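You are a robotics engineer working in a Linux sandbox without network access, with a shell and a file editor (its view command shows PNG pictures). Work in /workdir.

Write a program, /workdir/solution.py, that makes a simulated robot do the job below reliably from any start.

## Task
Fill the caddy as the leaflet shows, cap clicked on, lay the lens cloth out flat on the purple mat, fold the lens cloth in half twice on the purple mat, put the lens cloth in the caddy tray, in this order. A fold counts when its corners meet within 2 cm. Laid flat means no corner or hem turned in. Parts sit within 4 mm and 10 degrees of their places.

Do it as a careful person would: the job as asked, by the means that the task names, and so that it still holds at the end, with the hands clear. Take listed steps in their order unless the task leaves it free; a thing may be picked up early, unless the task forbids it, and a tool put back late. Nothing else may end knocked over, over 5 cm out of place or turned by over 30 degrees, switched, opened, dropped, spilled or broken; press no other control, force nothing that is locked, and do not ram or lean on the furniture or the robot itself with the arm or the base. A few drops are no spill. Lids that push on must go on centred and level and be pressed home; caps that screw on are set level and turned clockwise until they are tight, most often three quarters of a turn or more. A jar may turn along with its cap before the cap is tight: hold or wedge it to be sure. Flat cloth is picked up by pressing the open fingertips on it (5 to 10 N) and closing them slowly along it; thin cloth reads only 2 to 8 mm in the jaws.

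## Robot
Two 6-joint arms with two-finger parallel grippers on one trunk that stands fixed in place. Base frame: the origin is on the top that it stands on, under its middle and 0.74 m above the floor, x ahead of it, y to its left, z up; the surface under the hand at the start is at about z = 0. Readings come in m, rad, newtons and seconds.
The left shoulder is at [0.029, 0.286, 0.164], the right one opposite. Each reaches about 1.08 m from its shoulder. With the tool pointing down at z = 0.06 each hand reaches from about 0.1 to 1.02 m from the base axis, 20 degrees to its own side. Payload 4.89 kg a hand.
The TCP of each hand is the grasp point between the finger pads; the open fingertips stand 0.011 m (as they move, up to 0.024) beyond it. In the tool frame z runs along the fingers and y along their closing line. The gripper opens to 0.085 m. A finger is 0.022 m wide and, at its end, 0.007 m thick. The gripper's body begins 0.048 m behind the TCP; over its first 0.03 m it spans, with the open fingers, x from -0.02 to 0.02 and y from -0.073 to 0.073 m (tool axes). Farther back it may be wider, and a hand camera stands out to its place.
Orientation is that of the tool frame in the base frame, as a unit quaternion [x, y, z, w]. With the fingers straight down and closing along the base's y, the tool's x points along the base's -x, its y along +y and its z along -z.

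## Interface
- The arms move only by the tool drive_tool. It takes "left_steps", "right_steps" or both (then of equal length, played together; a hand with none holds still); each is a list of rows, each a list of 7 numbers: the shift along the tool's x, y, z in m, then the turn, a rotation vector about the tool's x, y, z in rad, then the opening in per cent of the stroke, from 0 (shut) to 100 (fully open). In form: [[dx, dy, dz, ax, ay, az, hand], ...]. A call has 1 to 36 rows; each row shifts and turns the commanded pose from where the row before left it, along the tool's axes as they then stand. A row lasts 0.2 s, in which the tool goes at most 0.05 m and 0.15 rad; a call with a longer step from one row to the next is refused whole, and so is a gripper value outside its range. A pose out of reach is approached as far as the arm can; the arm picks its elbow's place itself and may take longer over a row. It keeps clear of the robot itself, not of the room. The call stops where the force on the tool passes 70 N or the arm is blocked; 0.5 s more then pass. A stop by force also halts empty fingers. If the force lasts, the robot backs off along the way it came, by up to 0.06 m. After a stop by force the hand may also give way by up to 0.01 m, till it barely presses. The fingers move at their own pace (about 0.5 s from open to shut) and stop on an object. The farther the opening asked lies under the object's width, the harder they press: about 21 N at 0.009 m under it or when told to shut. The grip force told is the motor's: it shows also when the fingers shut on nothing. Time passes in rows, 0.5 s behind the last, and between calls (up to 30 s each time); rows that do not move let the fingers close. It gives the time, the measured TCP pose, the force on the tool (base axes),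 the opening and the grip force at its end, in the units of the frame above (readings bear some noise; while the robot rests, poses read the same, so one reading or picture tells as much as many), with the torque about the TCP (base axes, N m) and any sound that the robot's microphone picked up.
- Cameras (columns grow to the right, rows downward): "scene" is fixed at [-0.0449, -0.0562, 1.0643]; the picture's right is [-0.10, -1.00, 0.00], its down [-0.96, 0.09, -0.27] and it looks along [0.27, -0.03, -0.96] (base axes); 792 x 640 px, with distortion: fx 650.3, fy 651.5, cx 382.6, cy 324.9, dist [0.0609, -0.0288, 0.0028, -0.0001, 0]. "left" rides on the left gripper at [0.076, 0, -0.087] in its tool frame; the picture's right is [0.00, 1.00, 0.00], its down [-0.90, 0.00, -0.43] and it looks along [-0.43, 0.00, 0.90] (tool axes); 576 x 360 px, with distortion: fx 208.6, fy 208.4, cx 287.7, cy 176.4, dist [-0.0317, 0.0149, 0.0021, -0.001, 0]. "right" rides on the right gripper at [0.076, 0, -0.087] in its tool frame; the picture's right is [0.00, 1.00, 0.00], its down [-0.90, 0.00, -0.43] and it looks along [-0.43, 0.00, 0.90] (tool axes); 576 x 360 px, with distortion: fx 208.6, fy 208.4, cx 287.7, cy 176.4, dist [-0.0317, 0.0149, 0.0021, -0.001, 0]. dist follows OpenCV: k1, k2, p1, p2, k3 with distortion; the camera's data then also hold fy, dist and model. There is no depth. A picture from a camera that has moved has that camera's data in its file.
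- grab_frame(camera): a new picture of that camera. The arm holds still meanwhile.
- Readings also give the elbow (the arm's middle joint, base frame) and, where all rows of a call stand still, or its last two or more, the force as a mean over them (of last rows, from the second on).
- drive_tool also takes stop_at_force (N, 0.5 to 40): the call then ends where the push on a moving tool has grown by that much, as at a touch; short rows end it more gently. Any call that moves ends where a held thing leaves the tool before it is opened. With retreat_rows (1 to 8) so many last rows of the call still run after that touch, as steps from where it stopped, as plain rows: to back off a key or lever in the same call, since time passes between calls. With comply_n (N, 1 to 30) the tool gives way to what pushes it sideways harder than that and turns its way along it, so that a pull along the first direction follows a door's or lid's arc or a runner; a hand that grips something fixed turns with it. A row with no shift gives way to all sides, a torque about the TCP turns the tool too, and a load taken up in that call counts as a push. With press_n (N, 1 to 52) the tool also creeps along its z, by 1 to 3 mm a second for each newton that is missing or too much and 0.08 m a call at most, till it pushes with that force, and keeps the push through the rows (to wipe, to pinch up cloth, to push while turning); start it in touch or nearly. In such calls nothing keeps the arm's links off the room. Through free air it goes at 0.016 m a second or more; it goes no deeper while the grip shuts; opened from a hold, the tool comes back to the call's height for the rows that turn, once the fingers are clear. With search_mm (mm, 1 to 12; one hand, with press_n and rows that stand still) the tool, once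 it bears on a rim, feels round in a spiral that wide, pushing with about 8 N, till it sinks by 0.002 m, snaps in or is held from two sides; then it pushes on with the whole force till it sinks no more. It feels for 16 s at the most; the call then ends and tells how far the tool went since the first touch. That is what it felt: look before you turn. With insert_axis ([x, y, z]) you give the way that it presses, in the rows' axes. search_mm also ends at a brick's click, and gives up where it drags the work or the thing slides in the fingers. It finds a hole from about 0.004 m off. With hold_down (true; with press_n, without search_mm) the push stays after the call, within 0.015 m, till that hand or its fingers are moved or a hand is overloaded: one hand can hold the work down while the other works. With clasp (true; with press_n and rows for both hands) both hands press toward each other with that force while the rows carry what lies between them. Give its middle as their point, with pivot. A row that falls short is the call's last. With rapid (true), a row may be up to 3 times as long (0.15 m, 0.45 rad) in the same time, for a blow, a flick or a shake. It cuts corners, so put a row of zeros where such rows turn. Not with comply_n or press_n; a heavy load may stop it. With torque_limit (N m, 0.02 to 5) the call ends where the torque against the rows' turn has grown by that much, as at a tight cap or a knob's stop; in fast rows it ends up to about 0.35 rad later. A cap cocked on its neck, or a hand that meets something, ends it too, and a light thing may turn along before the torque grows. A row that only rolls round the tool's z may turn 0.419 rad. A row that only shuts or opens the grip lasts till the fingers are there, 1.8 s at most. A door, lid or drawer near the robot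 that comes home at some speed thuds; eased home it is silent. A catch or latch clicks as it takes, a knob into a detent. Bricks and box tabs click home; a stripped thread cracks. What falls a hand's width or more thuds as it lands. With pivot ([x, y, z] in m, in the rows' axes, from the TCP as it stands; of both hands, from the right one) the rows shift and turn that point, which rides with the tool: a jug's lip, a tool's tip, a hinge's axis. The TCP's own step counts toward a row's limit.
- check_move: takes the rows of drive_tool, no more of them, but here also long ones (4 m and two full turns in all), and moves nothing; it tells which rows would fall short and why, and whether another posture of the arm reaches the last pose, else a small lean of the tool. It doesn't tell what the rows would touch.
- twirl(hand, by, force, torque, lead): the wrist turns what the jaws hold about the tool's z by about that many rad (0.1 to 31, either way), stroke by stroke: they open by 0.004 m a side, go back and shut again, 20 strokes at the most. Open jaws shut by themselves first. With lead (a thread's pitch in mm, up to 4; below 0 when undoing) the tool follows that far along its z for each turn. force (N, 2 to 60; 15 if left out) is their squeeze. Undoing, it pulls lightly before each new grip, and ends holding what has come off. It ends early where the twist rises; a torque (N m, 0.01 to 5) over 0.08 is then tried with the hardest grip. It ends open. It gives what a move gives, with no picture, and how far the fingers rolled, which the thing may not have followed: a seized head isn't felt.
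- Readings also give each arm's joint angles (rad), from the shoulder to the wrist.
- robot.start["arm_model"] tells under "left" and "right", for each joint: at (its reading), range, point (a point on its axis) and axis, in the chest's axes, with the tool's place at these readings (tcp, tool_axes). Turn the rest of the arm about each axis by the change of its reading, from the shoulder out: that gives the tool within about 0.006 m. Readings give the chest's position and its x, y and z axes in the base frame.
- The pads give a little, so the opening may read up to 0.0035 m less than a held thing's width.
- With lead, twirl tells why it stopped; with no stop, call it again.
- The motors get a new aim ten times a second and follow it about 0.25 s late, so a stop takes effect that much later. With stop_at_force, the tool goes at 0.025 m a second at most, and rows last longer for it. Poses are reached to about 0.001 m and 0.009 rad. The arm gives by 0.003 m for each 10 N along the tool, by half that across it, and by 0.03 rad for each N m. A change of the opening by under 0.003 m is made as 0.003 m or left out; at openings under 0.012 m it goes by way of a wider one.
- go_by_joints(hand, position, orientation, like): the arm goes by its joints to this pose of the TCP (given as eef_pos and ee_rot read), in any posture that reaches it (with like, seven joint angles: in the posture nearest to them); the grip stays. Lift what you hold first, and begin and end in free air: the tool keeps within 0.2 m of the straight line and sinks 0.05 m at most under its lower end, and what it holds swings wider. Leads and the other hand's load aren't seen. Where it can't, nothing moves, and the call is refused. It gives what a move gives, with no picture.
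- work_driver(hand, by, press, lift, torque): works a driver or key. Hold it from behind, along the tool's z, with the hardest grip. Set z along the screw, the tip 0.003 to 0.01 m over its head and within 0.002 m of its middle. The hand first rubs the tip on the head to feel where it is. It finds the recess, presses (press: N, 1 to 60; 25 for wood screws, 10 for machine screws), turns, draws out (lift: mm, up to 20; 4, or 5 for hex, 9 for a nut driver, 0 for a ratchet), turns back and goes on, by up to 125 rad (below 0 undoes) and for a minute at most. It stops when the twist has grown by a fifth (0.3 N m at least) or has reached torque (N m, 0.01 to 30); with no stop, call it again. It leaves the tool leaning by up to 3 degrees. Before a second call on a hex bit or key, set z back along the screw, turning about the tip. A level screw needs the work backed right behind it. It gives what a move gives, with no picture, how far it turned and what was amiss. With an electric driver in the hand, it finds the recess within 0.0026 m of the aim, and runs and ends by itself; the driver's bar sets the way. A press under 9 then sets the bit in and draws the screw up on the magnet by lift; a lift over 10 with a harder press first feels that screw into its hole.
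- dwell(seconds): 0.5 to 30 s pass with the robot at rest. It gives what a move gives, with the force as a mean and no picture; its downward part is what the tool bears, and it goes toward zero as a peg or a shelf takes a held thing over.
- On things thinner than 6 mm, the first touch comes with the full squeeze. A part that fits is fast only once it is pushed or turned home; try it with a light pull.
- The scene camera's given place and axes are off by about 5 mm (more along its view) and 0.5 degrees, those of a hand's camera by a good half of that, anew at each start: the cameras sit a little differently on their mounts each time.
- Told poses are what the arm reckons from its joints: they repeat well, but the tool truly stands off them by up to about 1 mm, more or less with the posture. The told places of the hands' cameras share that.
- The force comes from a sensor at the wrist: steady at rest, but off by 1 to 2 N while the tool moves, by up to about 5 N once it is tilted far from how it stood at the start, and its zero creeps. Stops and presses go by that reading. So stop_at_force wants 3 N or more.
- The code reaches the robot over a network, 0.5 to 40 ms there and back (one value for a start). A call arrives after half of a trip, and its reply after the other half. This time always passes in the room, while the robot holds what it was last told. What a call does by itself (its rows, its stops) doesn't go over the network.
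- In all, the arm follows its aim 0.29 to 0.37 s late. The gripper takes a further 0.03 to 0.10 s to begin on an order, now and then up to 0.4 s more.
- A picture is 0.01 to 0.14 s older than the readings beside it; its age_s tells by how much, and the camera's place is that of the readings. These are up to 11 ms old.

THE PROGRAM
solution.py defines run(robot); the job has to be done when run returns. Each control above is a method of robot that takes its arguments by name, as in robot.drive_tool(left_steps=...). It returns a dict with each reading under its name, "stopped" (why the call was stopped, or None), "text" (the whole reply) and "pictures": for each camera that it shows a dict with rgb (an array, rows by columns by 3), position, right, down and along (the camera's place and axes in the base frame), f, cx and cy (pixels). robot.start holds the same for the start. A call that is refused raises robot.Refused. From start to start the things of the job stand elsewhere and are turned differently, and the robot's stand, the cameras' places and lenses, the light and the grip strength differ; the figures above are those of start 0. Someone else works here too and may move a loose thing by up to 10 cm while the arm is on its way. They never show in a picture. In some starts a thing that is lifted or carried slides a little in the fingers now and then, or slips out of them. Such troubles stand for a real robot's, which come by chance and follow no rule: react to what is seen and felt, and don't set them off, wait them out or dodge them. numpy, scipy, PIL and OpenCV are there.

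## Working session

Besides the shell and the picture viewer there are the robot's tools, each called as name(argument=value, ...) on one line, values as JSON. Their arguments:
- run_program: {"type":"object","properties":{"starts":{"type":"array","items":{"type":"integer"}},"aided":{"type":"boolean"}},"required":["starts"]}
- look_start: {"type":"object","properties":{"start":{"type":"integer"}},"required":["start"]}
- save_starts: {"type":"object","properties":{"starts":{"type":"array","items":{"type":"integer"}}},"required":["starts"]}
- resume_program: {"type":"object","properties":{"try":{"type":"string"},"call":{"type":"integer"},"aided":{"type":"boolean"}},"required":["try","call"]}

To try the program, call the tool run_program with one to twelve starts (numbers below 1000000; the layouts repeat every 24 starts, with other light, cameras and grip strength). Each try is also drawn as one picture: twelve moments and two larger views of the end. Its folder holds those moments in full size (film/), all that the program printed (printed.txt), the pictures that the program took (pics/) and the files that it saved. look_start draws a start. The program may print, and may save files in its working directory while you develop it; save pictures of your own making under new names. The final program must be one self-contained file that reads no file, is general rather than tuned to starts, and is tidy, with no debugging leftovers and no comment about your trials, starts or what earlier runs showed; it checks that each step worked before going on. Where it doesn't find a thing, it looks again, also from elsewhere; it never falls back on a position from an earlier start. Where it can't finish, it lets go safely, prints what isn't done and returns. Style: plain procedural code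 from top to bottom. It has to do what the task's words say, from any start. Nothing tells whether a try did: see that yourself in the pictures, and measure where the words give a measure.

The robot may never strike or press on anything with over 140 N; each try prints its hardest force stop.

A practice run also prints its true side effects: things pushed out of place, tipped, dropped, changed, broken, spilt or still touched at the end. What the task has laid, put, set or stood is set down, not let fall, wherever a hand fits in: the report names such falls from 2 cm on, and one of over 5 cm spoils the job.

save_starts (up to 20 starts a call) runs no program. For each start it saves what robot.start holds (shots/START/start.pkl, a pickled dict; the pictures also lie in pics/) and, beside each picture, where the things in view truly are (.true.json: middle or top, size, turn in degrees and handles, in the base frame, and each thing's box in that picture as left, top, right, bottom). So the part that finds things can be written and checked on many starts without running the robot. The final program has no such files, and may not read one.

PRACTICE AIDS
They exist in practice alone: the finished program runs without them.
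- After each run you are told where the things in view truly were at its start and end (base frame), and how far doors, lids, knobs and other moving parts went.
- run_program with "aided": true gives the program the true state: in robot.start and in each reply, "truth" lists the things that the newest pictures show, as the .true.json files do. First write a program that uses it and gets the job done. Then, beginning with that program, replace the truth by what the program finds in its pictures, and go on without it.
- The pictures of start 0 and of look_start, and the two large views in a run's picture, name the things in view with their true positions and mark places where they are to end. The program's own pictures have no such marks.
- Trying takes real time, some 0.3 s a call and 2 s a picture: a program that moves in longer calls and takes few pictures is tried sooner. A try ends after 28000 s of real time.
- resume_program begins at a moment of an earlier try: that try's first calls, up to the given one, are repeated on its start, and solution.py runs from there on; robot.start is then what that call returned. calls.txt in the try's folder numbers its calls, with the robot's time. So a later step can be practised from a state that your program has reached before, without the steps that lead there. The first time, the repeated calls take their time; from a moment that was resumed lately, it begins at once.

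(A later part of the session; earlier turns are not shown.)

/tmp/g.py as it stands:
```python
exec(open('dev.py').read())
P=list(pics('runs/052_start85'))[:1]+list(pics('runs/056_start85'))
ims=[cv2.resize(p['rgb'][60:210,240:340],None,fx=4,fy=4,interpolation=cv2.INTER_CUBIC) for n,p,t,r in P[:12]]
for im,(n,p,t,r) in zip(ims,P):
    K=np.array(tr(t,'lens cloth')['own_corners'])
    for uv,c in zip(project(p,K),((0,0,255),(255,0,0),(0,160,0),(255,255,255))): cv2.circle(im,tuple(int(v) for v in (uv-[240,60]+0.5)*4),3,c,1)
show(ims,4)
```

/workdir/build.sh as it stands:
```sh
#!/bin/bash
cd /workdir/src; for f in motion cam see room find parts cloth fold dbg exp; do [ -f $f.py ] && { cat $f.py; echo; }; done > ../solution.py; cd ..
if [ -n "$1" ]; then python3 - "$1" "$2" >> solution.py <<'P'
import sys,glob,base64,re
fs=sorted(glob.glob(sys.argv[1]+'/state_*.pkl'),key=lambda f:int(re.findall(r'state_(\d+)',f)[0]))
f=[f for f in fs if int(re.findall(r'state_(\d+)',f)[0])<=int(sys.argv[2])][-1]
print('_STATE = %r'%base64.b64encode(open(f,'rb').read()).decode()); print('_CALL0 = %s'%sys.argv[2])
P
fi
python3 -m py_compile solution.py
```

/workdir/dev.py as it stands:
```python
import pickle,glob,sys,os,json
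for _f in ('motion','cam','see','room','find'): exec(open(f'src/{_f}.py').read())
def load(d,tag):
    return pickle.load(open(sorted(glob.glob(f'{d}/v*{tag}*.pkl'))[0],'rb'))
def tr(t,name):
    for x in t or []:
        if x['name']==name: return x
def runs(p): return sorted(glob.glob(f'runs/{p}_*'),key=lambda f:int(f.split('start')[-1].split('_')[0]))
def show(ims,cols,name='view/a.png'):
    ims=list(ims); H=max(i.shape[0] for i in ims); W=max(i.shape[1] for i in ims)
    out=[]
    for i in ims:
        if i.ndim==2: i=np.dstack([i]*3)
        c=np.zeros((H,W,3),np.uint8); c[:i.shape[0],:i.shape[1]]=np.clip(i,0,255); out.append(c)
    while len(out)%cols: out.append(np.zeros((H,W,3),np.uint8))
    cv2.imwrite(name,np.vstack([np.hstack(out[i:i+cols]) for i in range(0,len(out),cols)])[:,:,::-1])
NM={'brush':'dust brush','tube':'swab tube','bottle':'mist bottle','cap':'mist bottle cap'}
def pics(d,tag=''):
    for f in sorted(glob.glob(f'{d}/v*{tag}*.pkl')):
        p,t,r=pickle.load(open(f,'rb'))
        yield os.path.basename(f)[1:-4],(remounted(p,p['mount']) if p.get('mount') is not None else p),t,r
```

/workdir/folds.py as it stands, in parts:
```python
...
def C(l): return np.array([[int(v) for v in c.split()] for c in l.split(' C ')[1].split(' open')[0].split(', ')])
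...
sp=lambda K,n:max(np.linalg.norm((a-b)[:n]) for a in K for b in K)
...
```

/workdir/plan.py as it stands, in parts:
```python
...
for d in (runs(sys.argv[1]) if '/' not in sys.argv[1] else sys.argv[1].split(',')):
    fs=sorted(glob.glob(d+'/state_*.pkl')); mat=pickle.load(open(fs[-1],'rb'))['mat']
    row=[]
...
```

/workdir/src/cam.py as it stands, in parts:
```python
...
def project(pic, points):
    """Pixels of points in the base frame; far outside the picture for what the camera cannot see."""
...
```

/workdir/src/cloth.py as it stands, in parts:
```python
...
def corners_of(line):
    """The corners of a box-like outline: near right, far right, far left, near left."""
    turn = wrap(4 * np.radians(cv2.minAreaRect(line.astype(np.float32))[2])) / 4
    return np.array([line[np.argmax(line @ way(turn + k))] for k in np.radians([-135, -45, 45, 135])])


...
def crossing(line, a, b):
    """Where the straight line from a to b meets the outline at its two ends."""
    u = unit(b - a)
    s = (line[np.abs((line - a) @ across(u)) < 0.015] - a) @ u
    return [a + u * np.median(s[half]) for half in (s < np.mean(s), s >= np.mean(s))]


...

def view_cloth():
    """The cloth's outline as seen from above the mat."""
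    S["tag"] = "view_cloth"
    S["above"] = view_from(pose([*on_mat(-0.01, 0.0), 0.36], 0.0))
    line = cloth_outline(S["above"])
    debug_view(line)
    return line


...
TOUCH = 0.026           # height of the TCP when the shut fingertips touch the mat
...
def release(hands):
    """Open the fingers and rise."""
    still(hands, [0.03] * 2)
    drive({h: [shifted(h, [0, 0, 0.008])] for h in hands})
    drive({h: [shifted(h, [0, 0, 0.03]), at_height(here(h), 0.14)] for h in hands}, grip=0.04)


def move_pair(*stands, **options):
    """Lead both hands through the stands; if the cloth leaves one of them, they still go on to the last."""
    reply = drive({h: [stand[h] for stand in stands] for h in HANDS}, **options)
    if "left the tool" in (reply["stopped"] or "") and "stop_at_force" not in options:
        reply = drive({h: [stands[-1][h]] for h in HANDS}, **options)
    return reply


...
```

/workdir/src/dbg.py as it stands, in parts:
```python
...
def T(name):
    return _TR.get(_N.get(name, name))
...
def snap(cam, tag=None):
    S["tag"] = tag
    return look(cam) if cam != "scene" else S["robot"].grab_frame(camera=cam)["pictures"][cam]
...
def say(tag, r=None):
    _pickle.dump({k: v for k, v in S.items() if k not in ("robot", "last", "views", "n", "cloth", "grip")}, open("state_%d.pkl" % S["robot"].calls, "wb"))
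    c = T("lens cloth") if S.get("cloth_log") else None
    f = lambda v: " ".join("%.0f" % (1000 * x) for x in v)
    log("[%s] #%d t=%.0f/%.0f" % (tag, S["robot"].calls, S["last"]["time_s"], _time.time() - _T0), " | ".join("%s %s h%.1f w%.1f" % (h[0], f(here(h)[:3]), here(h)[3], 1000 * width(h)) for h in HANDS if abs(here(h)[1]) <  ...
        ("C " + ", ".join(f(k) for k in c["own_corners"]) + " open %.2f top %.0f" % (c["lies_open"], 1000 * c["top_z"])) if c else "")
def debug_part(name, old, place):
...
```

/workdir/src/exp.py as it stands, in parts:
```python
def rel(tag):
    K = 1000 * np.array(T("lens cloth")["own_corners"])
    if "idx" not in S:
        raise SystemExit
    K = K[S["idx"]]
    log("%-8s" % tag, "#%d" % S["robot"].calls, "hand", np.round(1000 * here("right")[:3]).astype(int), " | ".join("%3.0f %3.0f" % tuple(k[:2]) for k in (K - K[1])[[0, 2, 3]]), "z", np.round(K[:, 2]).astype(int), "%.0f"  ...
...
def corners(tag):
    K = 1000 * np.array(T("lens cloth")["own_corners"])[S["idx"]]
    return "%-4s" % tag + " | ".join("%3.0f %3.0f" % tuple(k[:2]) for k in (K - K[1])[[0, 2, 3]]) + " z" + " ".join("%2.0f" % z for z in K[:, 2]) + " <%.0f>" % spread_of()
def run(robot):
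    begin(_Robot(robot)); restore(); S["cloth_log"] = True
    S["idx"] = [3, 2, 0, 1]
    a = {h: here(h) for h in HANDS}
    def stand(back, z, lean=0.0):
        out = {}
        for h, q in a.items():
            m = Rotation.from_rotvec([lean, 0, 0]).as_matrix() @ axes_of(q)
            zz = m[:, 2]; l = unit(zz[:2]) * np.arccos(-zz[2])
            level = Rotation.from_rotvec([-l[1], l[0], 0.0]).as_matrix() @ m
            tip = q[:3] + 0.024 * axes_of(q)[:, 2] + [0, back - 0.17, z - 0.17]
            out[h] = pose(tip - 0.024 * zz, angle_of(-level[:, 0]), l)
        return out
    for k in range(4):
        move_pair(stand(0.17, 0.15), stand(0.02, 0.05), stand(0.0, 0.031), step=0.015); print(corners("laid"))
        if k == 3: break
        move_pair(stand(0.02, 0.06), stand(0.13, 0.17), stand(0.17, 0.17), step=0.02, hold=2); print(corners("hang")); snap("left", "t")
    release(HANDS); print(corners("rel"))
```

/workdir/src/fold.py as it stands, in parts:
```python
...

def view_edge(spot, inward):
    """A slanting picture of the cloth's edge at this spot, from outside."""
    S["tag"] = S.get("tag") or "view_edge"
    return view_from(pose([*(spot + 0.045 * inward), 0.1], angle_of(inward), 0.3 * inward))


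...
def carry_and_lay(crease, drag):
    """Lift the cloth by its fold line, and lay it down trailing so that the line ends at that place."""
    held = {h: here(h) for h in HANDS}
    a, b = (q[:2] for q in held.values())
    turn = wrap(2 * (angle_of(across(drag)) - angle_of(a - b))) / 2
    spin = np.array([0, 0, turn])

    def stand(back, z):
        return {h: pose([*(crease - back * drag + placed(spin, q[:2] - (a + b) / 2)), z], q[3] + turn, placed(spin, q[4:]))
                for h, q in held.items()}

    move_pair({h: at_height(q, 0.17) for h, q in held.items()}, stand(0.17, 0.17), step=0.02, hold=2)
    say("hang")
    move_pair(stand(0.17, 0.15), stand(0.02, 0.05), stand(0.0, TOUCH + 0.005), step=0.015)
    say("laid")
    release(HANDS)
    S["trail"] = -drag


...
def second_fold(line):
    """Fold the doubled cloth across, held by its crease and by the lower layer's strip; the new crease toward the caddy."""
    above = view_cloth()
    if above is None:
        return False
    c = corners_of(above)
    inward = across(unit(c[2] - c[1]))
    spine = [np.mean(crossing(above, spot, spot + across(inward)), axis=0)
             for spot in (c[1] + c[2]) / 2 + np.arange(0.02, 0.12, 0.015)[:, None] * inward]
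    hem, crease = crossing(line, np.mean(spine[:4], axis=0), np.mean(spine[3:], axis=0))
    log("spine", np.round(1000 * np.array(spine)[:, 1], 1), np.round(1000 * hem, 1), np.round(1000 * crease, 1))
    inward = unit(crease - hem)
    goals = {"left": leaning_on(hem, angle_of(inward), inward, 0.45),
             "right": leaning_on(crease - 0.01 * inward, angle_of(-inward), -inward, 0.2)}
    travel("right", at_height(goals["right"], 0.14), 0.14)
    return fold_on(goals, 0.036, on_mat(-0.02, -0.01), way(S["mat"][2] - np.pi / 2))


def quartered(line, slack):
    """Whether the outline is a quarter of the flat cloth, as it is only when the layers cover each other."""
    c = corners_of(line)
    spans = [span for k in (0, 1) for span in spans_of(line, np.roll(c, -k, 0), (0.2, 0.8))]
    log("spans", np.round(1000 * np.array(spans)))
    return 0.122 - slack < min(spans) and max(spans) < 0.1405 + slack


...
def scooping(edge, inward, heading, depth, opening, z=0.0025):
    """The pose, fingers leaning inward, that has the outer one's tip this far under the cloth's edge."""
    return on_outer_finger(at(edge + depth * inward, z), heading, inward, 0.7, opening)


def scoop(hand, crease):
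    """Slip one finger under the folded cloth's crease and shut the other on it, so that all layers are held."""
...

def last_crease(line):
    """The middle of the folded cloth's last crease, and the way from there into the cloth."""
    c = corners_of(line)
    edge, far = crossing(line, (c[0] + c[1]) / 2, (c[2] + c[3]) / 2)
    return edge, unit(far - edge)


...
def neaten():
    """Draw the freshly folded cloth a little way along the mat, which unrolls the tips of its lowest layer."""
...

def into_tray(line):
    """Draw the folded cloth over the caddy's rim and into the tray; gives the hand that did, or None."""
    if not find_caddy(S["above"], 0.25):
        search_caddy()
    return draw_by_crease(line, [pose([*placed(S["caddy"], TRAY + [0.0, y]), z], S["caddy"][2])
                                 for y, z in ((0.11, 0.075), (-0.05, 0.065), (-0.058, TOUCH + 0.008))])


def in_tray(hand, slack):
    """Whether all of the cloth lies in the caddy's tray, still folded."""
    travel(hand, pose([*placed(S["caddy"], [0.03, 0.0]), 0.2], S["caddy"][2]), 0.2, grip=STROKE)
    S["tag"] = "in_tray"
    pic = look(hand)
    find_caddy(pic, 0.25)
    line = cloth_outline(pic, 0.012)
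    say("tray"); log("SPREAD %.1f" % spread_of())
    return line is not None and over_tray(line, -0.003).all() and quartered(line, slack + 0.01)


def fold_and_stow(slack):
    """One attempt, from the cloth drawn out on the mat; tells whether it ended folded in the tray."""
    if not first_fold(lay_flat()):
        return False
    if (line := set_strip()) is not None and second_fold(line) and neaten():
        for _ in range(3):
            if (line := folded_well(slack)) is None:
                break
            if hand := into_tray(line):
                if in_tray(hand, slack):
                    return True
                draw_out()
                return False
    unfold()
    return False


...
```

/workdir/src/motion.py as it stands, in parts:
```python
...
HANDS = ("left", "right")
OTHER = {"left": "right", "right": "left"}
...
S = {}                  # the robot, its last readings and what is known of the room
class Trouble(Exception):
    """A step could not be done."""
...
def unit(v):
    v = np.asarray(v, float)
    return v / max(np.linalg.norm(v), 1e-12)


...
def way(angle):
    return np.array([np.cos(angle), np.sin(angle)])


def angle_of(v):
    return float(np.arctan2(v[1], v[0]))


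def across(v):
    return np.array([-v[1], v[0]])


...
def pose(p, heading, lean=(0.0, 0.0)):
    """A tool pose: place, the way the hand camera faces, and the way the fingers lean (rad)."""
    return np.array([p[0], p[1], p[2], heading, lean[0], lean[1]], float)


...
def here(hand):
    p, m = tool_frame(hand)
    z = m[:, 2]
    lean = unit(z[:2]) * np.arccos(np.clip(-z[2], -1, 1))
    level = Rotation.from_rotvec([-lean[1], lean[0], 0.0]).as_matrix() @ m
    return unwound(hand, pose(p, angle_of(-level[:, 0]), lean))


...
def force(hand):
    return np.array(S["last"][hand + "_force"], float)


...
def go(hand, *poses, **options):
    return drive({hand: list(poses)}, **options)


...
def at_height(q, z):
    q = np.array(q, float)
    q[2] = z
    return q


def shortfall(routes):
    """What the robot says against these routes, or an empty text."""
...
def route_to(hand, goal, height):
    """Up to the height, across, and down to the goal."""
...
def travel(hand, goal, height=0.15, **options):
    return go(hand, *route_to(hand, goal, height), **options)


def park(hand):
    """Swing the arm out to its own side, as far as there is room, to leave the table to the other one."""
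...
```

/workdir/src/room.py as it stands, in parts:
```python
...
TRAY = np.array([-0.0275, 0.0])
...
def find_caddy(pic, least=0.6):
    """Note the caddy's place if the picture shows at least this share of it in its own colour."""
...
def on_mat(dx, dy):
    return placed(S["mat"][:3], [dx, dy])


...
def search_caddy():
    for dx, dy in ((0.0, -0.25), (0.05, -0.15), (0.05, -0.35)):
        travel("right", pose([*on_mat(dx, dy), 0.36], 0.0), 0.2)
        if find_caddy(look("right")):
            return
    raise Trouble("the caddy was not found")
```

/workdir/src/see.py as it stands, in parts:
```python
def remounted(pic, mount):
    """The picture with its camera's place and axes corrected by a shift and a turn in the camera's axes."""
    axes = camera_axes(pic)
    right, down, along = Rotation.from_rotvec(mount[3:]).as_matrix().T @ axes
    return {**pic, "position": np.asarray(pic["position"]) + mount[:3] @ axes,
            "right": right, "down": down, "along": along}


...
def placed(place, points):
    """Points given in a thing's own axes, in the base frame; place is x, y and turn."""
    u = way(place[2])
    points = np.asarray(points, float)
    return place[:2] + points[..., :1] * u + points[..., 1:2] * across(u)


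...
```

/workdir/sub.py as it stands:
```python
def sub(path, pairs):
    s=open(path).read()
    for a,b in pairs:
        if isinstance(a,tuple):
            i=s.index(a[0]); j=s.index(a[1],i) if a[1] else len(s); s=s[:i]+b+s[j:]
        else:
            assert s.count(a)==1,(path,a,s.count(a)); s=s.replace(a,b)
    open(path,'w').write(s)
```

View /workdir/view/a.png

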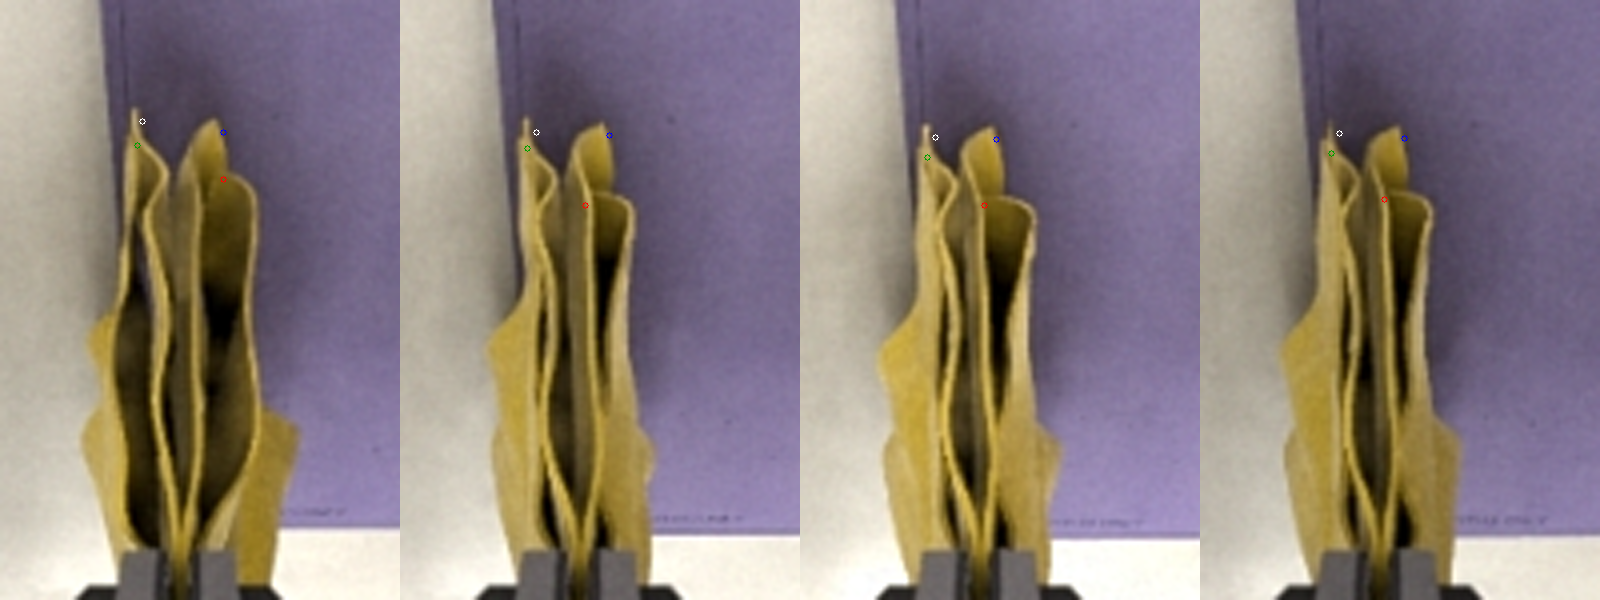

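```bash
cd /workdir; python3 - <<'E'
s=open('src/exp.py').read()
s=s[:s.index('    for k in range(4)')]+'''    def lay():
        move_pair(stand(0.17, 0.15), stand(0.02, 0.05), stand(0.0, 0.031), step=0.015); print(corners("laid"))
        move_pair(stand(0.02, 0.06), stand(0.13, 0.17), stand(0.17, 0.17), step=0.02, hold=2); print(corners("hang"))
    def shake(rows):
        move_pair(*[stand(0.17 + y, 0.17 + z) for y, z in rows], step=0.05, hold=4); print(corners("shak")); snap("left", "t")
    lay()
    shake([(-0.04, 0.01), (0.0, 0.01)] * 3); lay()
    shake([(0.0, 0.045), (0.0, 0.0)] * 3); lay()
    shake([(-0.045, 0.01), (-0.09, 0.01), (-0.045, 0.01), (0.0, 0.01)] * 2); lay()
'''
open('src/exp.py','w').write(s)
E
./build.sh runs/051_start85 233; sed -i 's#^P=.*#P=list(pics(sorted(glob.glob("runs/*"))[-1]))#' /tmp/g.py
```

```text
(no output)
```

resume_program(try="runs/051_start85", call=233, aided=true)

```text
start 85: the program ran to its end; ended at 491 s after 14 calls; force stops 0; side effects: polishing cloth is still touched; picture: runs/057_start85/film.png
truly, at the start (base frame, m): dust brush middle [0.601, 0.299, 0.007], turned 33.0 degrees; swab tube middle [0.399, 0.284, 0.036], turned 16.0 degrees; mist bottle middle [0.251, 0.243, 0.05], turned 100.0 degrees; mist bottle cap middle [0.323, 0.232, 0.013], turned 168.0 degrees; lens cloth middle [0.09, 0.184, 0.017], its own corners [[0.184, 0.16, 0.006], [0.163, 0.239, 0.011], [0.002, 0.163, 0.001], [0.094, 0.082, 0.001]], 26% lying open; purple mat top [0.38, 0.01, 0.002], turned -90.0 degrees; caddy tray top [0.322, -0.282, 0.004], turned -90.0 degrees; leaflet middle [0.637, 0.68, 0.133], turned -90.0 degrees; thumb nut middle [0.485, 0.49, 0.009], turned -90.0 degrees; thumb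 nut middle [0.485, 0.542, 0.009], turned -90.0 degrees; thumb nut middle [0.485, 0.594, 0.009], turned -90.0 degrees; leaflet middle [0.645, -0.35, 0.133], turned -90.0 degrees; thumb nut middle [0.485, 0.646, 0.009], turned -90.0 degrees; top pad middle [0.42, 0.465, 0.006], turned -90.0 degrees; new screen middle [0.42, 0.608, 0.01], turned -90.0 degrees; cleaning caddy middle [0.35, -0.282, 0.01], turned -90.0 degrees
truly, at the end (base frame, m): dust brush middle [0.445, -0.283, 0.022], turned -90.0 degrees; swab tube middle [0.444, -0.356, 0.04], turned -44.0 degrees; mist bottle middle [0.444, -0.206, 0.054], turned 43.0 degrees; mist bottle cap middle [0.444, -0.206, 0.094], turned 100.0 degrees; lens cloth middle [0.35, 0.172, 0.085], its own corners [[0.415, 0.165, 0.018], [0.408, 0.168, 0.033], [0.414, 0.185, 0.022], [0.416, 0.183, 0.018]], 8% lying open; purple mat top [0.38, 0.01, 0.002], turned -90.0 degrees; caddy tray top [0.322, -0.282, 0.004], turned -90.0 degrees; top pad middle [0.42, 0.465, 0.006], turned -90.0 degrees; pressure plate middle [0.295, 0.48, 0.02], turned -90.0 degrees; thumb nut middle [0.485, 0.49, 0.009], turned -90.0 degrees; thumb nut middle [0.485, 0.542, 0.009], turned -90.0 degrees
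laid  6  -2 |   6  -1 |  -4 -38 z 5  6  3  5 <38>
hang  2  -1 |   0 -20 |  -9 -13 z18 22 16 31 <20>
shak  3  -2 |   1 -21 |  -8 -13 z30 34 30 43 <21>
laid  4   1 |   5   0 |  -5 -39 z 5  7  3  4 <41>
hang  3  -1 |   1 -18 |  -8 -15 z16 21 15 31 <18>
shak  3  -1 |   1 -19 |  -7 -13 z21 26 20 34 <19>
laid  5   0 |   6  -1 |  -4 -38 z 5  7  3  4 <39>
hang  3  -2 |   1 -20 |  -7 -15 z17 21 16 31 <20>
shak  3  -1 |   0 -18 |  -7 -14 z32 36 29 44 <18>
laid  5   0 |   5   0 |  -4 -38 z 5  7  3  4 <39>
hang  2  -1 |   1 -19 |  -6 -16 z18 22 18 33 <19>
```

```bash
cd /workdir; cat > /tmp/g2.py <<'E'
exec(open('dev.py').read()); exec(open('src/cloth.py').read())
def log(*a): pass
ims=[]
for p in ('051','039'):
  for d in runs(p):
    st=sorted(glob.glob(d+'/state_*.pkl'))
    S.update(pickle.load(open(st[-1],'rb')))
    fs=sorted(glob.glob(d+'/v*.pkl'))
    for i,f in enumerate(fs[:-2]):
        if 'view_edge' in f and 'view_cloth' in fs[i+1] and 'view_cloth' in fs[i+2]:
            pp,t,r=pickle.load(open(f,'rb')); pic=remounted(pp,pp['mount'])
            _,t2,_=pickle.load(open(fs[i+2],'rb'))
            K=np.array(tr(t,'lens cloth')['own_corners']); o=np.argsort(K[:,1])
            idx=[*o[2:][np.argsort(K[o[2:],0])],*o[:2][np.argsort(K[o[:2],0])][::-1]]
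            K=K[idx]; K2=1000*np.array(tr(t2,'lens cloth')['own_corners'])[idx]
            if not 0.2<tr(t2,'lens cloth')['lies_open']<0.275: continue
            u,v=project(pic,K[2]).astype(int)
            im=cv2.resize(np.pad(pic['rgb'],((60,60),(60,60),(0,0)))[v+30:v+105,u+25:u+105],None,fx=3,fy=3,interpolation=cv2.INTER_CUBIC).copy()
            for uv,c in zip(project(pic,K[2:]),((0,0,255),(255,0,0))): cv2.circle(im,tuple(int(x) for x in (uv-[u-35,v-30]+0.5)*3),2,c,1)
            cv2.putText(im,'%s: %.0f z%.0f,%.0f'%(d.split('start')[-1],(K2[3]-K2[2])[1],1000*K[2,2],1000*K[3,2]),(3,16),0,0.55,(255,255,255),2)
            ims.append(im)
show(ims,6)
E
python3 /tmp/g2.py
```

```text
(no output)
```

View /workdir/view/a.png

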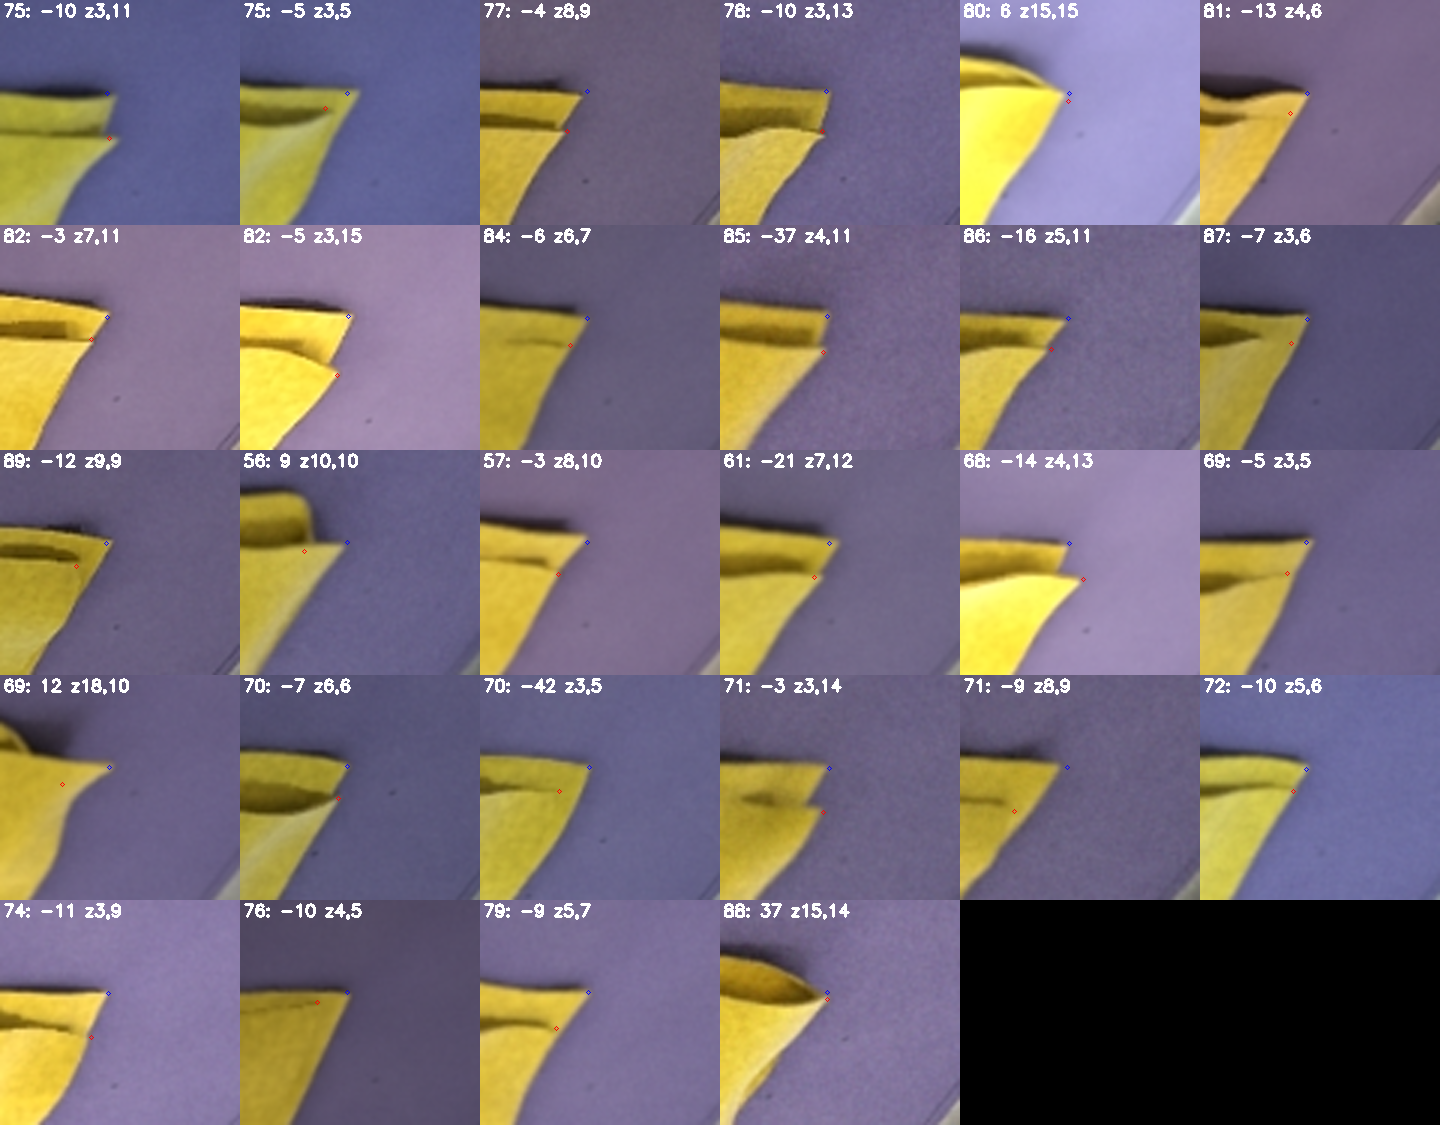

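```bash
cd /workdir; python3 - <<'E'
s=open('src/exp.py').read()
s=s[:s.index('    def lay()')]+'''    move_pair(stand(0.17, 0.15), stand(0.02, 0.05), stand(0.0, 0.031), step=0.015); print(corners("laid"))
    release(HANDS)
    park("left")
    c = np.array(T("lens cloth")["own_corners"])[:, :2].max(0)
    for dx, dy in ((-20, 20), (60, 60), (15, 29), (15, 60), (15, 8), (40, 29), (60, 29), (15, 45), (15, 29), (15, 90)):
        q = pose([*(c - 0.001 * np.array([dx, dy])), TOUCH + 0.012], np.pi / 2)
        travel("right", q, 0.055, grip=0.0)
        out = []
        for z in (0.006, 0.004, 0.003, 0.002, 0.001):
            go("right", at_height(q, TOUCH + z), hold=3)
            out.append("%.1f/%.1f" % (1000 * here("right")[2], force("right")[2]))
            if force("right")[2] > 7: break
        print(dx, dy, *out)
    go("right", at_height(q, 0.1)); print(corners("end"))
'''
open('src/exp.py','w').write(s)
E
./build.sh runs/051_start85 233
```

```text
(no output)
```

resume_program(try="runs/051_start85", call=233, aided=true)

```text
start 85: the program ran to its end; ended at 555 s after 62 calls; force stops 0; side effects: none; picture: runs/058_start85/film.png
truly, at the start (base frame, m): dust brush middle [0.601, 0.299, 0.007], turned 33.0 degrees; swab tube middle [0.399, 0.284, 0.036], turned 16.0 degrees; mist bottle middle [0.251, 0.243, 0.05], turned 100.0 degrees; mist bottle cap middle [0.323, 0.232, 0.013], turned 168.0 degrees; lens cloth middle [0.09, 0.184, 0.017], its own corners [[0.184, 0.16, 0.006], [0.163, 0.239, 0.011], [0.002, 0.163, 0.001], [0.094, 0.082, 0.001]], 26% lying open; purple mat top [0.38, 0.01, 0.002], turned -90.0 degrees; caddy tray top [0.322, -0.282, 0.004], turned -90.0 degrees; leaflet middle [0.637, 0.68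, 0.133], turned -90.0 degrees; thumb nut middle [0.485, 0.49, 0.009], turned -90.0 degrees; thumb nut middle [0.485, 0.542, 0.009], turned -90.0 degrees; thumb nut middle [0.485, 0.594, 0.009], turned -90.0 degrees; leaflet middle [0.645, -0.35, 0.133], turned -90.0 degrees; thumb nut middle [0.485, 0.646, 0.009], turned -90.0 degrees; top pad middle [0.42, 0.465, 0.006], turned -90.0 degrees; new screen middle [0.42, 0.608, 0.01], turned -90.0 degrees; cleaning caddy middle [0.35, -0.282, 0.01], turned -90.0 degrees
truly, at the end (base frame, m): dust brush middle [0.445, -0.283, 0.022], turned -90.0 degrees; swab tube middle [0.444, -0.356, 0.04], turned -44.0 degrees; mist bottle middle [0.444, -0.206, 0.054], turned 43.0 degrees; mist bottle cap middle [0.444, -0.206, 0.094], turned 100.0 degrees; lens cloth middle [0.35, 0.06, 0.008], its own corners [[0.417, 0.124, 0.003], [0.406, 0.088, 0.005], [0.415, 0.126, 0.006], [0.417, 0.125, 0.005]], 26% lying open; purple mat top [0.38, 0.01, 0.002], turned -90.0 degrees; caddy tray top [0.322, -0.282, 0.004], turned -90.0 degrees; cleaning caddy middle [0.35, -0.282, 0.01], turned -90.0 degrees; top pad middle [0.42, 0.465, 0.006], turned -90.0 degrees
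laid  6  -2 |   6  -1 |  -4 -38 z 5  6  3  5 <38>
-20 20 32.2/0.1 30.1/0.4 29.1/0.0 28.0/-0.1 27.2/-0.1
60 60 31.9/0.0 30.0/0.1 29.0/0.8 28.8/2.0 28.3/5.3
15 29 32.1/0.4 30.5/2.6 30.1/5.0 30.0/9.1
15 60 31.9/0.4 30.7/1.7 30.1/5.1 29.8/9.1
15 8 31.6/-0.2 30.2/0.3 29.4/2.8 29.1/4.7 28.8/9.5
40 29 32.1/-0.1 30.3/1.7 29.9/4.3 29.5/6.9 29.2/11.8
60 29 32.0/-0.1 30.2/1.8 30.1/2.3 29.5/7.3
15 45 32.0/0.3 30.6/2.3 30.2/5.2 29.8/9.4
15 29 32.2/-0.1 30.4/2.5 30.0/4.9 29.7/9.0
15 90 31.7/0.1 30.6/1.2 29.9/3.7 29.5/7.0 29.2/12.1
end   2  -1 |   2  -2 |  -9 -38 z 5  6  3  5 <39>
```

```bash
cd /workdir; python3 - <<'E'
s=open('src/exp.py').read()
s=s[:s.index('    move_pair(stand(0.17, 0.15), stand(0.02, 0.05)')]+'''    def hang(): move_pair(stand(0.02, 0.06), stand(0.13, 0.17), stand(0.19, 0.17), step=0.02, hold=2); print(corners("hang"))
    move_pair(stand(0.19, 0.17), step=0.02, hold=2)
    move_pair(stand(0.15, 0.15), stand(0.0, 0.05), stand(-0.03, 0.033), step=0.049); print(corners("fast"))
    hang()
    move_pair(stand(0.17, 0.15), stand(0.02, 0.05), stand(0.0, 0.031), step=0.015); print(corners("old"))
    hang()
    move_pair(stand(0.15, 0.15), stand(0.0, 0.05), stand(-0.03, 0.033), step=0.049); print(corners("fast"))
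    hang()
    move_pair(stand(0.19, 0.15), stand(0.09, 0.05), stand(0.07, 0.035), stand(-0.03, 0.033), step=0.015); print(corners("steep"))
    hang()
    move_pair(stand(0.19, 0.13), stand(0.05, 0.125), stand(-0.03, 0.05), stand(-0.05, 0.033), step=0.04); print(corners("skim"))
'''
open('src/exp.py','w').write(s)
E
./build.sh runs/051_start85 233
```

```text
(no output)
```

resume_program(try="runs/051_start85", call=233, aided=true)

```text
start 85: the program ran to its end; ended at 484 s after 10 calls; force stops 0; side effects: polishing cloth is still touched; picture: runs/059_start85/film.png
truly, at the start (base frame, m): dust brush middle [0.601, 0.299, 0.007], turned 33.0 degrees; swab tube middle [0.399, 0.284, 0.036], turned 16.0 degrees; mist bottle middle [0.251, 0.243, 0.05], turned 100.0 degrees; mist bottle cap middle [0.323, 0.232, 0.013], turned 168.0 degrees; lens cloth middle [0.09, 0.184, 0.017], its own corners [[0.184, 0.16, 0.006], [0.163, 0.239, 0.011], [0.002, 0.163, 0.001], [0.094, 0.082, 0.001]], 26% lying open; purple mat top [0.38, 0.01, 0.002], turned -90.0 degrees; caddy tray top [0.322, -0.282, 0.004], turned -90.0 degrees; leaflet middle [0.637, 0.68, 0.133], turned -90.0 degrees; thumb nut middle [0.485, 0.49, 0.009], turned -90.0 degrees; thumb nut middle [0.485, 0.542, 0.009], turned -90.0 degrees; thumb nut middle [0.485, 0.594, 0.009], turned -90.0 degrees; leaflet middle [0.645, -0.35, 0.133], turned -90.0 degrees; thumb nut middle [0.485, 0.646, 0.009], turned -90.0 degrees; top pad middle [0.42, 0.465, 0.006], turned -90.0 degrees; new screen middle [0.42, 0.608, 0.01], turned -90.0 degrees; cleaning caddy middle [0.35, -0.282, 0.01], turned -90.0 degrees
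truly, at the end (base frame, m): dust brush middle [0.445, -0.283, 0.022], turned -90.0 degrees; swab tube middle [0.444, -0.356, 0.04], turned -44.0 degrees; mist bottle middle [0.444, -0.206, 0.054], turned 43.0 degrees; mist bottle cap middle [0.444, -0.206, 0.094], turned 100.0 degrees; lens cloth middle [0.352, 0.009, 0.007], its own corners [[0.419, 0.074, 0.006], [0.419, 0.062, 0.004], [0.417, 0.072, 0.01], [0.418, 0.075, 0.007]], 24% lying open; purple mat top [0.38, 0.01, 0.002], turned -90.0 degrees; caddy tray top [0.322, -0.282, 0.004], turned -90.0 degrees; cleaning caddy middle [0.35, -0.282, 0.01], turned -90.0 degrees; leaflet middle [0.645, -0.35, 0.133], turned -90.0 degrees
fast  2   2 |   4  -1 |  -4  -8 z 5  9  5  3 <12>
hang  2  -1 |  -2 -19 |  -9 -19 z17 23 15 24 <21>
old   4   1 |   7   0 |   2 -11 z 6  9  6  3 <12>
hang  0  -1 |   1 -21 |  -8 -19 z18 22 15 24 <21>
fast  1   3 |   5   2 |   1  -8 z 6 10  6  3 <11>
hang -1   0 |  -2 -21 |  -6 -20 z18 24 15 25 <21>
steep  3   2 |   3   0 |  -3 -10 z 6 10  5  4 <13>
hang -1   0 |  -3 -20 |  -8 -18 z18 25 18 26 <20>
skim  1   3 |   2   2 |   2 -10 z 7 10  6  4 <13>
```

```bash
cd /workdir; python3 - <<'E'
s=open('src/exp.py').read()
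s=s[:s.index('    move_pair(stand(0.19, 0.17), step=0.02, hold=2)\n    move_pair(stand(0.15')]+'''    move_pair(stand(0.17, 0.15), stand(0.02, 0.05), stand(0.0, 0.031), step=0.015); print(corners("old"))
    for k in range(2):
        hang()
        move_pair(stand(0.15, 0.15), stand(0.0, 0.05), stand(-0.03, 0.033), step=0.049); print(corners("fast"))
    hang()
    move_pair(stand(0.19, 0.13), stand(0.05, 0.125), stand(-0.03, 0.05), stand(-0.05, 0.033), step=0.04); print(corners("skim"))
    hang()
    move_pair(stand(0.11, 0.15), stand(0.03, 0.09), stand(-0.05, 0.035), step=0.12, rapid=True); print(corners("rapid"))
    hang()
    move_pair(stand(0.11, 0.15), stand(0.03, 0.09), stand(-0.05, 0.035), step=0.12, rapid=True); print(corners("rapid"))
'''
open('src/exp.py','w').write(s)
E
./build.sh runs/051_start85 233
```

```text
(no output)
```

resume_program(try="runs/051_start85", call=233, aided=true)

```text
start 85: the program ran to its end; ended at 484 s after 11 calls; force stops 0; side effects: polishing cloth is still touched; picture: runs/060_start85/film.png
truly, at the start (base frame, m): dust brush middle [0.601, 0.299, 0.007], turned 33.0 degrees; swab tube middle [0.399, 0.284, 0.036], turned 16.0 degrees; mist bottle middle [0.251, 0.243, 0.05], turned 100.0 degrees; mist bottle cap middle [0.323, 0.232, 0.013], turned 168.0 degrees; lens cloth middle [0.09, 0.184, 0.017], its own corners [[0.184, 0.16, 0.006], [0.163, 0.239, 0.011], [0.002, 0.163, 0.001], [0.094, 0.082, 0.001]], 26% lying open; purple mat top [0.38, 0.01, 0.002], turned -90.0 degrees; caddy tray top [0.322, -0.282, 0.004], turned -90.0 degrees; leaflet middle [0.637, 0.68, 0.133], turned -90.0 degrees; thumb nut middle [0.485, 0.49, 0.009], turned -90.0 degrees; thumb nut middle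 [0.485, 0.542, 0.009], turned -90.0 degrees; thumb nut middle [0.485, 0.594, 0.009], turned -90.0 degrees; leaflet middle [0.645, -0.35, 0.133], turned -90.0 degrees; thumb nut middle [0.485, 0.646, 0.009], turned -90.0 degrees; top pad middle [0.42, 0.465, 0.006], turned -90.0 degrees; new screen middle [0.42, 0.608, 0.01], turned -90.0 degrees; cleaning caddy middle [0.35, -0.282, 0.01], turned -90.0 degrees
truly, at the end (base frame, m): dust brush middle [0.445, -0.283, 0.022], turned -90.0 degrees; swab tube middle [0.444, -0.356, 0.04], turned -44.0 degrees; mist bottle middle [0.444, -0.206, 0.054], turned 43.0 degrees; mist bottle cap middle [0.444, -0.206, 0.094], turned 100.0 degrees; lens cloth middle [0.353, 0.007, 0.007], its own corners [[0.419, 0.073, 0.006], [0.42, 0.059, 0.004], [0.418, 0.07, 0.013], [0.421, 0.074, 0.007]], 25% lying open; purple mat top [0.38, 0.01, 0.002], turned -90.0 degrees; caddy tray top [0.322, -0.282, 0.004], turned -90.0 degrees; cleaning caddy middle [0.35, -0.282, 0.01], turned -90.0 degrees; leaflet middle [0.645, -0.35, 0.133], turned -90.0 degrees
old   6  -2 |   6  -1 |  -4 -38 z 5  6  3  5 <38>
hang  2  -1 |   0 -20 | -10 -14 z18 22 16 31 <20>
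fast  2   2 |   5   1 |  -1 -10 z 6  8  5  4 <13>
hang  1  -1 |  -1 -15 |  -9 -15 z16 21 14 26 <17>
fast  2   3 |   5   2 |  -1 -10 z 6 10  6  4 <13>
hang  0   0 |  -2 -16 |  -8 -13 z18 23 15 28 <16>
skim  2   3 |   3   2 |   2 -12 z 7  9  6  4 <15>
hang  2  -1 |  -2 -17 |  -7 -15 z18 24 16 28 <17>
rapid  2   5 |   0   4 |   0 -10 z 7 12  6  4 <15>
hang  1  -1 |  -3 -19 |  -5 -16 z18 23 16 29 <19>
rapid  3   4 |   1   4 |   2 -11 z 7 12  6  4 <15>
```

```bash
cd /workdir; cat > spans.py <<'E'
import sys,glob,re,numpy as np
from folds import C,sp
rows=[]
for p in sys.argv[1].split(','):
  for d in sorted(glob.glob(f'runs/{p}_*'),key=lambda f:int(f.split('start')[-1].split('_')[0])):
    idx=None; L=open(d+'/log.txt').read().split('\n')
    for i,l in enumerate(L):
        if l.startswith('[strip]') and ' C ' in l:
            K=C(l); o=np.argsort(K[:,1]); idx=[*o[2:][np.argsort(K[o[2:],0])],*o[:2][np.argsort(K[o[:2],0])][::-1]]
        if l.startswith('[quarter]') and idx is not None and L[i+2].startswith('spans'):
            K=C(l)[idx]; s=[int(float(v)) for v in re.findall(r'[\d.]+',L[i+2])]
            ins=[x.split()[1][:6] for x in L[i+3:i+5] if x.startswith('inset')]
            rows.append((max(s),'%s %s'%(p,d.split('start')[-1]),*s,'|',*['%3d'%v for v in (K-K[1])[[0,2,3],:2].ravel()],'<%2.0f>'%sp(K,2),*ins))
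for r in sorted(rows): 
    if r[0]<150: print(*r[1:])
E
python3 spans.py 037,038,039,051
```

```text
039 70 131 132 127 131 |  -5   2   1  -1 -13 -43 <46> 0.0065 None
039 76 123 132 130 130 |  -3   2 -14  -4 -16 -14 <21> None None
039 57 134 135 132 132 |  -6   0   5  -3  -3  -6 <11> 0.0115 None
039 70 132 135 134 133 | -12  -3   4  -3   5 -10 <18> 0.0155
039 71 130 135 129 133 |   0  -5   5  -2   1 -11 <11> 0.0045 0.0035
039 88 135 132 133 134 |  -9  -3  -9 -38  -6  -1 <39> 0.0120 None
051 80 130 135 129 133 |   1  -4   0  -8  -5  -4 < 8> None 0.0065
051 87 135 135 134 135 | -14  -9   2  -5  -1 -14 <17> 0.0110 0.0085
039 61 133 133 130 136 |  -9   4   1  -3   7 -24 <32> 0.0095 None
051 75 136 135 135 136 |  -8  -4  -4  -3  -5  -9 <10> 0.0085 0.0040
051 85 134 136 133 132 |  -4   2   0   0 -10 -37 <39> None None
051 89 131 136 132 136 |  -8   1   3  -1  -1 -14 <17> 0.0120 None
039 69 136 135 133 137 | -16  -6  -9 -16 -17  -4 <18> 0.0165
039 72 137 134 132 123 | -13  -2  -4   1  -2  -9 <13> 0.0145 0.0035
051 84 135 133 133 137 |  -7  -2  -4  -1 -10  -7 <12> 0.0075 0.0075
051 86 132 135 131 137 |   3  -5   8  -4   3 -18 <18> 0.0045 0.0045
039 56 137 138 133 138 | -11  -5  -9 -14  -9  -5 <17> 0.0110 0.0055
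039 74 137 138 132 135 |  -8  -7 -10  -2  -3 -13 <13> 0.0130 0.0080
051 77 138 136 133 134 |  -3  -7   2  -7  -6 -13 <14> 0.0085 0.0080
039 79 130 133 127 139 |  -3   1  12  -1   2 -10 <15> 0.0110 None
051 78 132 135 131 139 |   3  -1   8  -1   5 -11 <12> 0.0075 None
051 81 134 136 134 139 |  -3   6  -2  14   0   1 <14> 0.0055 0.0085
039 68 134 140 132 134 |  -8  -9  -6  -2   1 -16 <16> 0.0085 0.0080
039 71 133 131 134 140 | -24   4  -8   0 -11  -3 <24> 0.0205
051 75 138 136 135 141 |  -8  -2 -12   2 -10  -9 <13>
051 82 128 132 133 141 | -13  -1  -6   3  -9  -2 <13>
051 82 137 135 131 141 |  -3   8  -9   7 -10   3 <11>
039 69 130 135 139 145 | -19  -9 -12   0 -14  -5 <21>
```

```bash
cd /workdir; cat > /tmp/e.py <<'E'
from sub import sub
sub('src/fold.py',[
(('    move_pair({h: at_height(q, 0.17)','    say("laid")'),'''    move_pair({h: at_height(q, 0.17) for h, q in held.items()}, stand(0.22, 0.17), step=0.02, hold=2)
    say("hang")
    move_pair(stand(0.18, 0.15), stand(0.03, 0.05), stand(0.0, TOUCH + 0.006), step=0.049)
'''),
('and lay it down trailing so that the line ends at that place."""','and lay it down briskly, which keeps its layers taut, the line at that place."""'),
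('on_mat(-0.02, -0.01), way(S["mat"][2] - np.pi / 2))','on_mat(-0.02, -0.06), way(S["mat"][2] - np.pi / 2))'),
('max(spans) < 0.1405 + slack','max(spans) < 0.1435 + slack'),
(('def last_crease','def in_tray'),'''def into_tray(line):
    """Draw the folded cloth by its last crease over the caddy's rim and into the tray; gives the hand that did, or None."""
    if not find_caddy(S["above"], 0.25):
        search_caddy()
    c = corners_of(line)
    edge, far = crossing(line, (c[0] + c[1]) / 2, (c[2] + c[3]) / 2)
    inward = unit(far - edge)
    for hand, flip in (("right", 0), ("right", 1), ("left", 1), ("left", 0)):
        crease = (edge, inward, angle_of(-across(inward)) + np.pi * flip)
        route = [pose([*(edge - 0.02 * inward), 0.06], crease[2])]
        route += [pose([*placed(S["caddy"], TRAY + [0.0, y]), z], S["caddy"][2] + np.pi * flip)
                  for y, z in ((0.11, 0.075), (-0.05, 0.065), (-0.058, TOUCH + 0.008))]
        park(OTHER[hand])
        if not shortfall({hand: route_to(hand, scooping(*crease, -0.02, 0.02), 0.12) + route}):
            break
    else:
        raise Trouble("the caddy tray is out of reach")
    gripped = scoop(hand, crease)
    if gripped:
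        go(hand, *route, step=0.012)
    release([hand])
    return hand if gripped else None


'''),
(' and neaten():',':'),
])
E
python3 /tmp/e.py; for f in runs/0[2345]*/log.txt; do awk -v f=$(echo $f | cut -d/ -f2) '/^part /{n=$2} /^slide/{ if ($0 !~ / 0\. +-?[0-9]/ && $0 !~ /0.00000000e\+00/) print f, n, $0} /left the tool/{ if (!cl) print f, n, substr($0,1,40), $NF} /^sits cap/{cl=1}' $f; done | head -50; ls -d runs/0[2345]* | wc -l
```

```text
021_start0    #60 t=111 STOP stopped in row 2 (left  []
021_start0    #155 t=286 STOP stopped in row 2 (righ []
021_start0    #159 t=294 STOP stopped in row 2 (righ []
021_start0    #186 t=340 STOP stopped in row 2 (left []
021_start15    #79 t=158 STOP stopped in row 2 (right []
021_start15    #98 t=192 STOP stopped in row 2 (left  []
021_start15  [taut] #104 t=206/587 l 540 66 331 h-0.8 316
021_start15    #183 t=371 STOP stopped in row 2 (left []
021_start18    #97 t=195 STOP stopped in row 2 (right []
021_start18    #139 t=285 STOP stopped in row 2 (righ []
021_start18    #200 t=404 STOP stopped in row 2 (left []
021_start21    #60 t=116 STOP stopped in row 2 (right []
021_start21    #84 t=160 STOP stopped in row 12 (left []
021_start22    #79 t=154 STOP stopped in row 2 (left  []
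021_start23    #56 t=104 STOP stopped in row 2 (left  []
021_start23    #60 t=113 STOP stopped in row 2 (left  []
021_start23    #89 t=166 STOP stopped in row 2 (right []
021_start23    #93 t=175 STOP stopped in row 2 (right []
021_start23    #131 t=252 STOP stopped in row 2 (righ []
021_start4    #41 t=74 STOP stopped in row 2 (right  []
021_start4    #117 t=237 STOP stopped in row 15 (lef []
021_start5    #61 t=120 STOP stopped in row 2 (right []
021_start5    #83 t=155 STOP stopped in row 2 (left  []
021_start5    #88 t=161 STOP stopped in row 2 (left  []
021_start5    #168 t=314 STOP stopped in row 2 (left []
021_start5    #206 t=386 STOP stopped in row 2 (righ []
021_start8    #60 t=113 STOP stopped in row 2 (left  []
021_start8    #154 t=306 STOP stopped in row 2 (righ []
021_start8    #168 t=327 STOP stopped in row 4 (righ []
023_start3    #200 t=333 STOP stopped in row 2 (left []
029_start13    #164 t=322 STOP stopped in row 2 (left []
030_start13    #201 t=386 STOP stopped in row 2 (righ []
033_start0    #111 t=218 STOP stopped in row 2 (righ []
033_start15    #221 t=440 STOP stopped in row 17 (lef []
033_start21    #38 t=72 STOP stopped in row 2 (left h []
033_start22    #47 t=88 STOP stopped in row 1 (right  []
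033_start23    #43 t=87 STOP stopped in row 2 (right  []
033_start23    #245 t=447 STOP stopped in row 2 (left []
033_start4  [taut] #222 t=463/2031 l 168 93 329 h0.2 311
033_start7    #269 t=512 STOP stopped in row 2 (left []
033_start8    #39 t=78 STOP stopped in row 2 (left h []
035_start0    #83 t=153 STOP stopped in row 2 (left  []
035_start0    #253 t=459 STOP stopped in row 2 (righ []
035_start0    #282 t=518 STOP stopped in row 1 (righ []
035_start13    #51 t=86 STOP stopped in row 2 (left h []
035_start13    #72 t=118 STOP stopped in row 2 (left  []
035_start13    #101 t=173 STOP stopped in row 2 (left []
035_start13    #117 t=200 STOP stopped in row 2 (righ []
035_start13    #125 t=214 STOP stopped in row 3 (righ []
035_start15    #119 t=226 STOP stopped in row 2 (righ []
120
```

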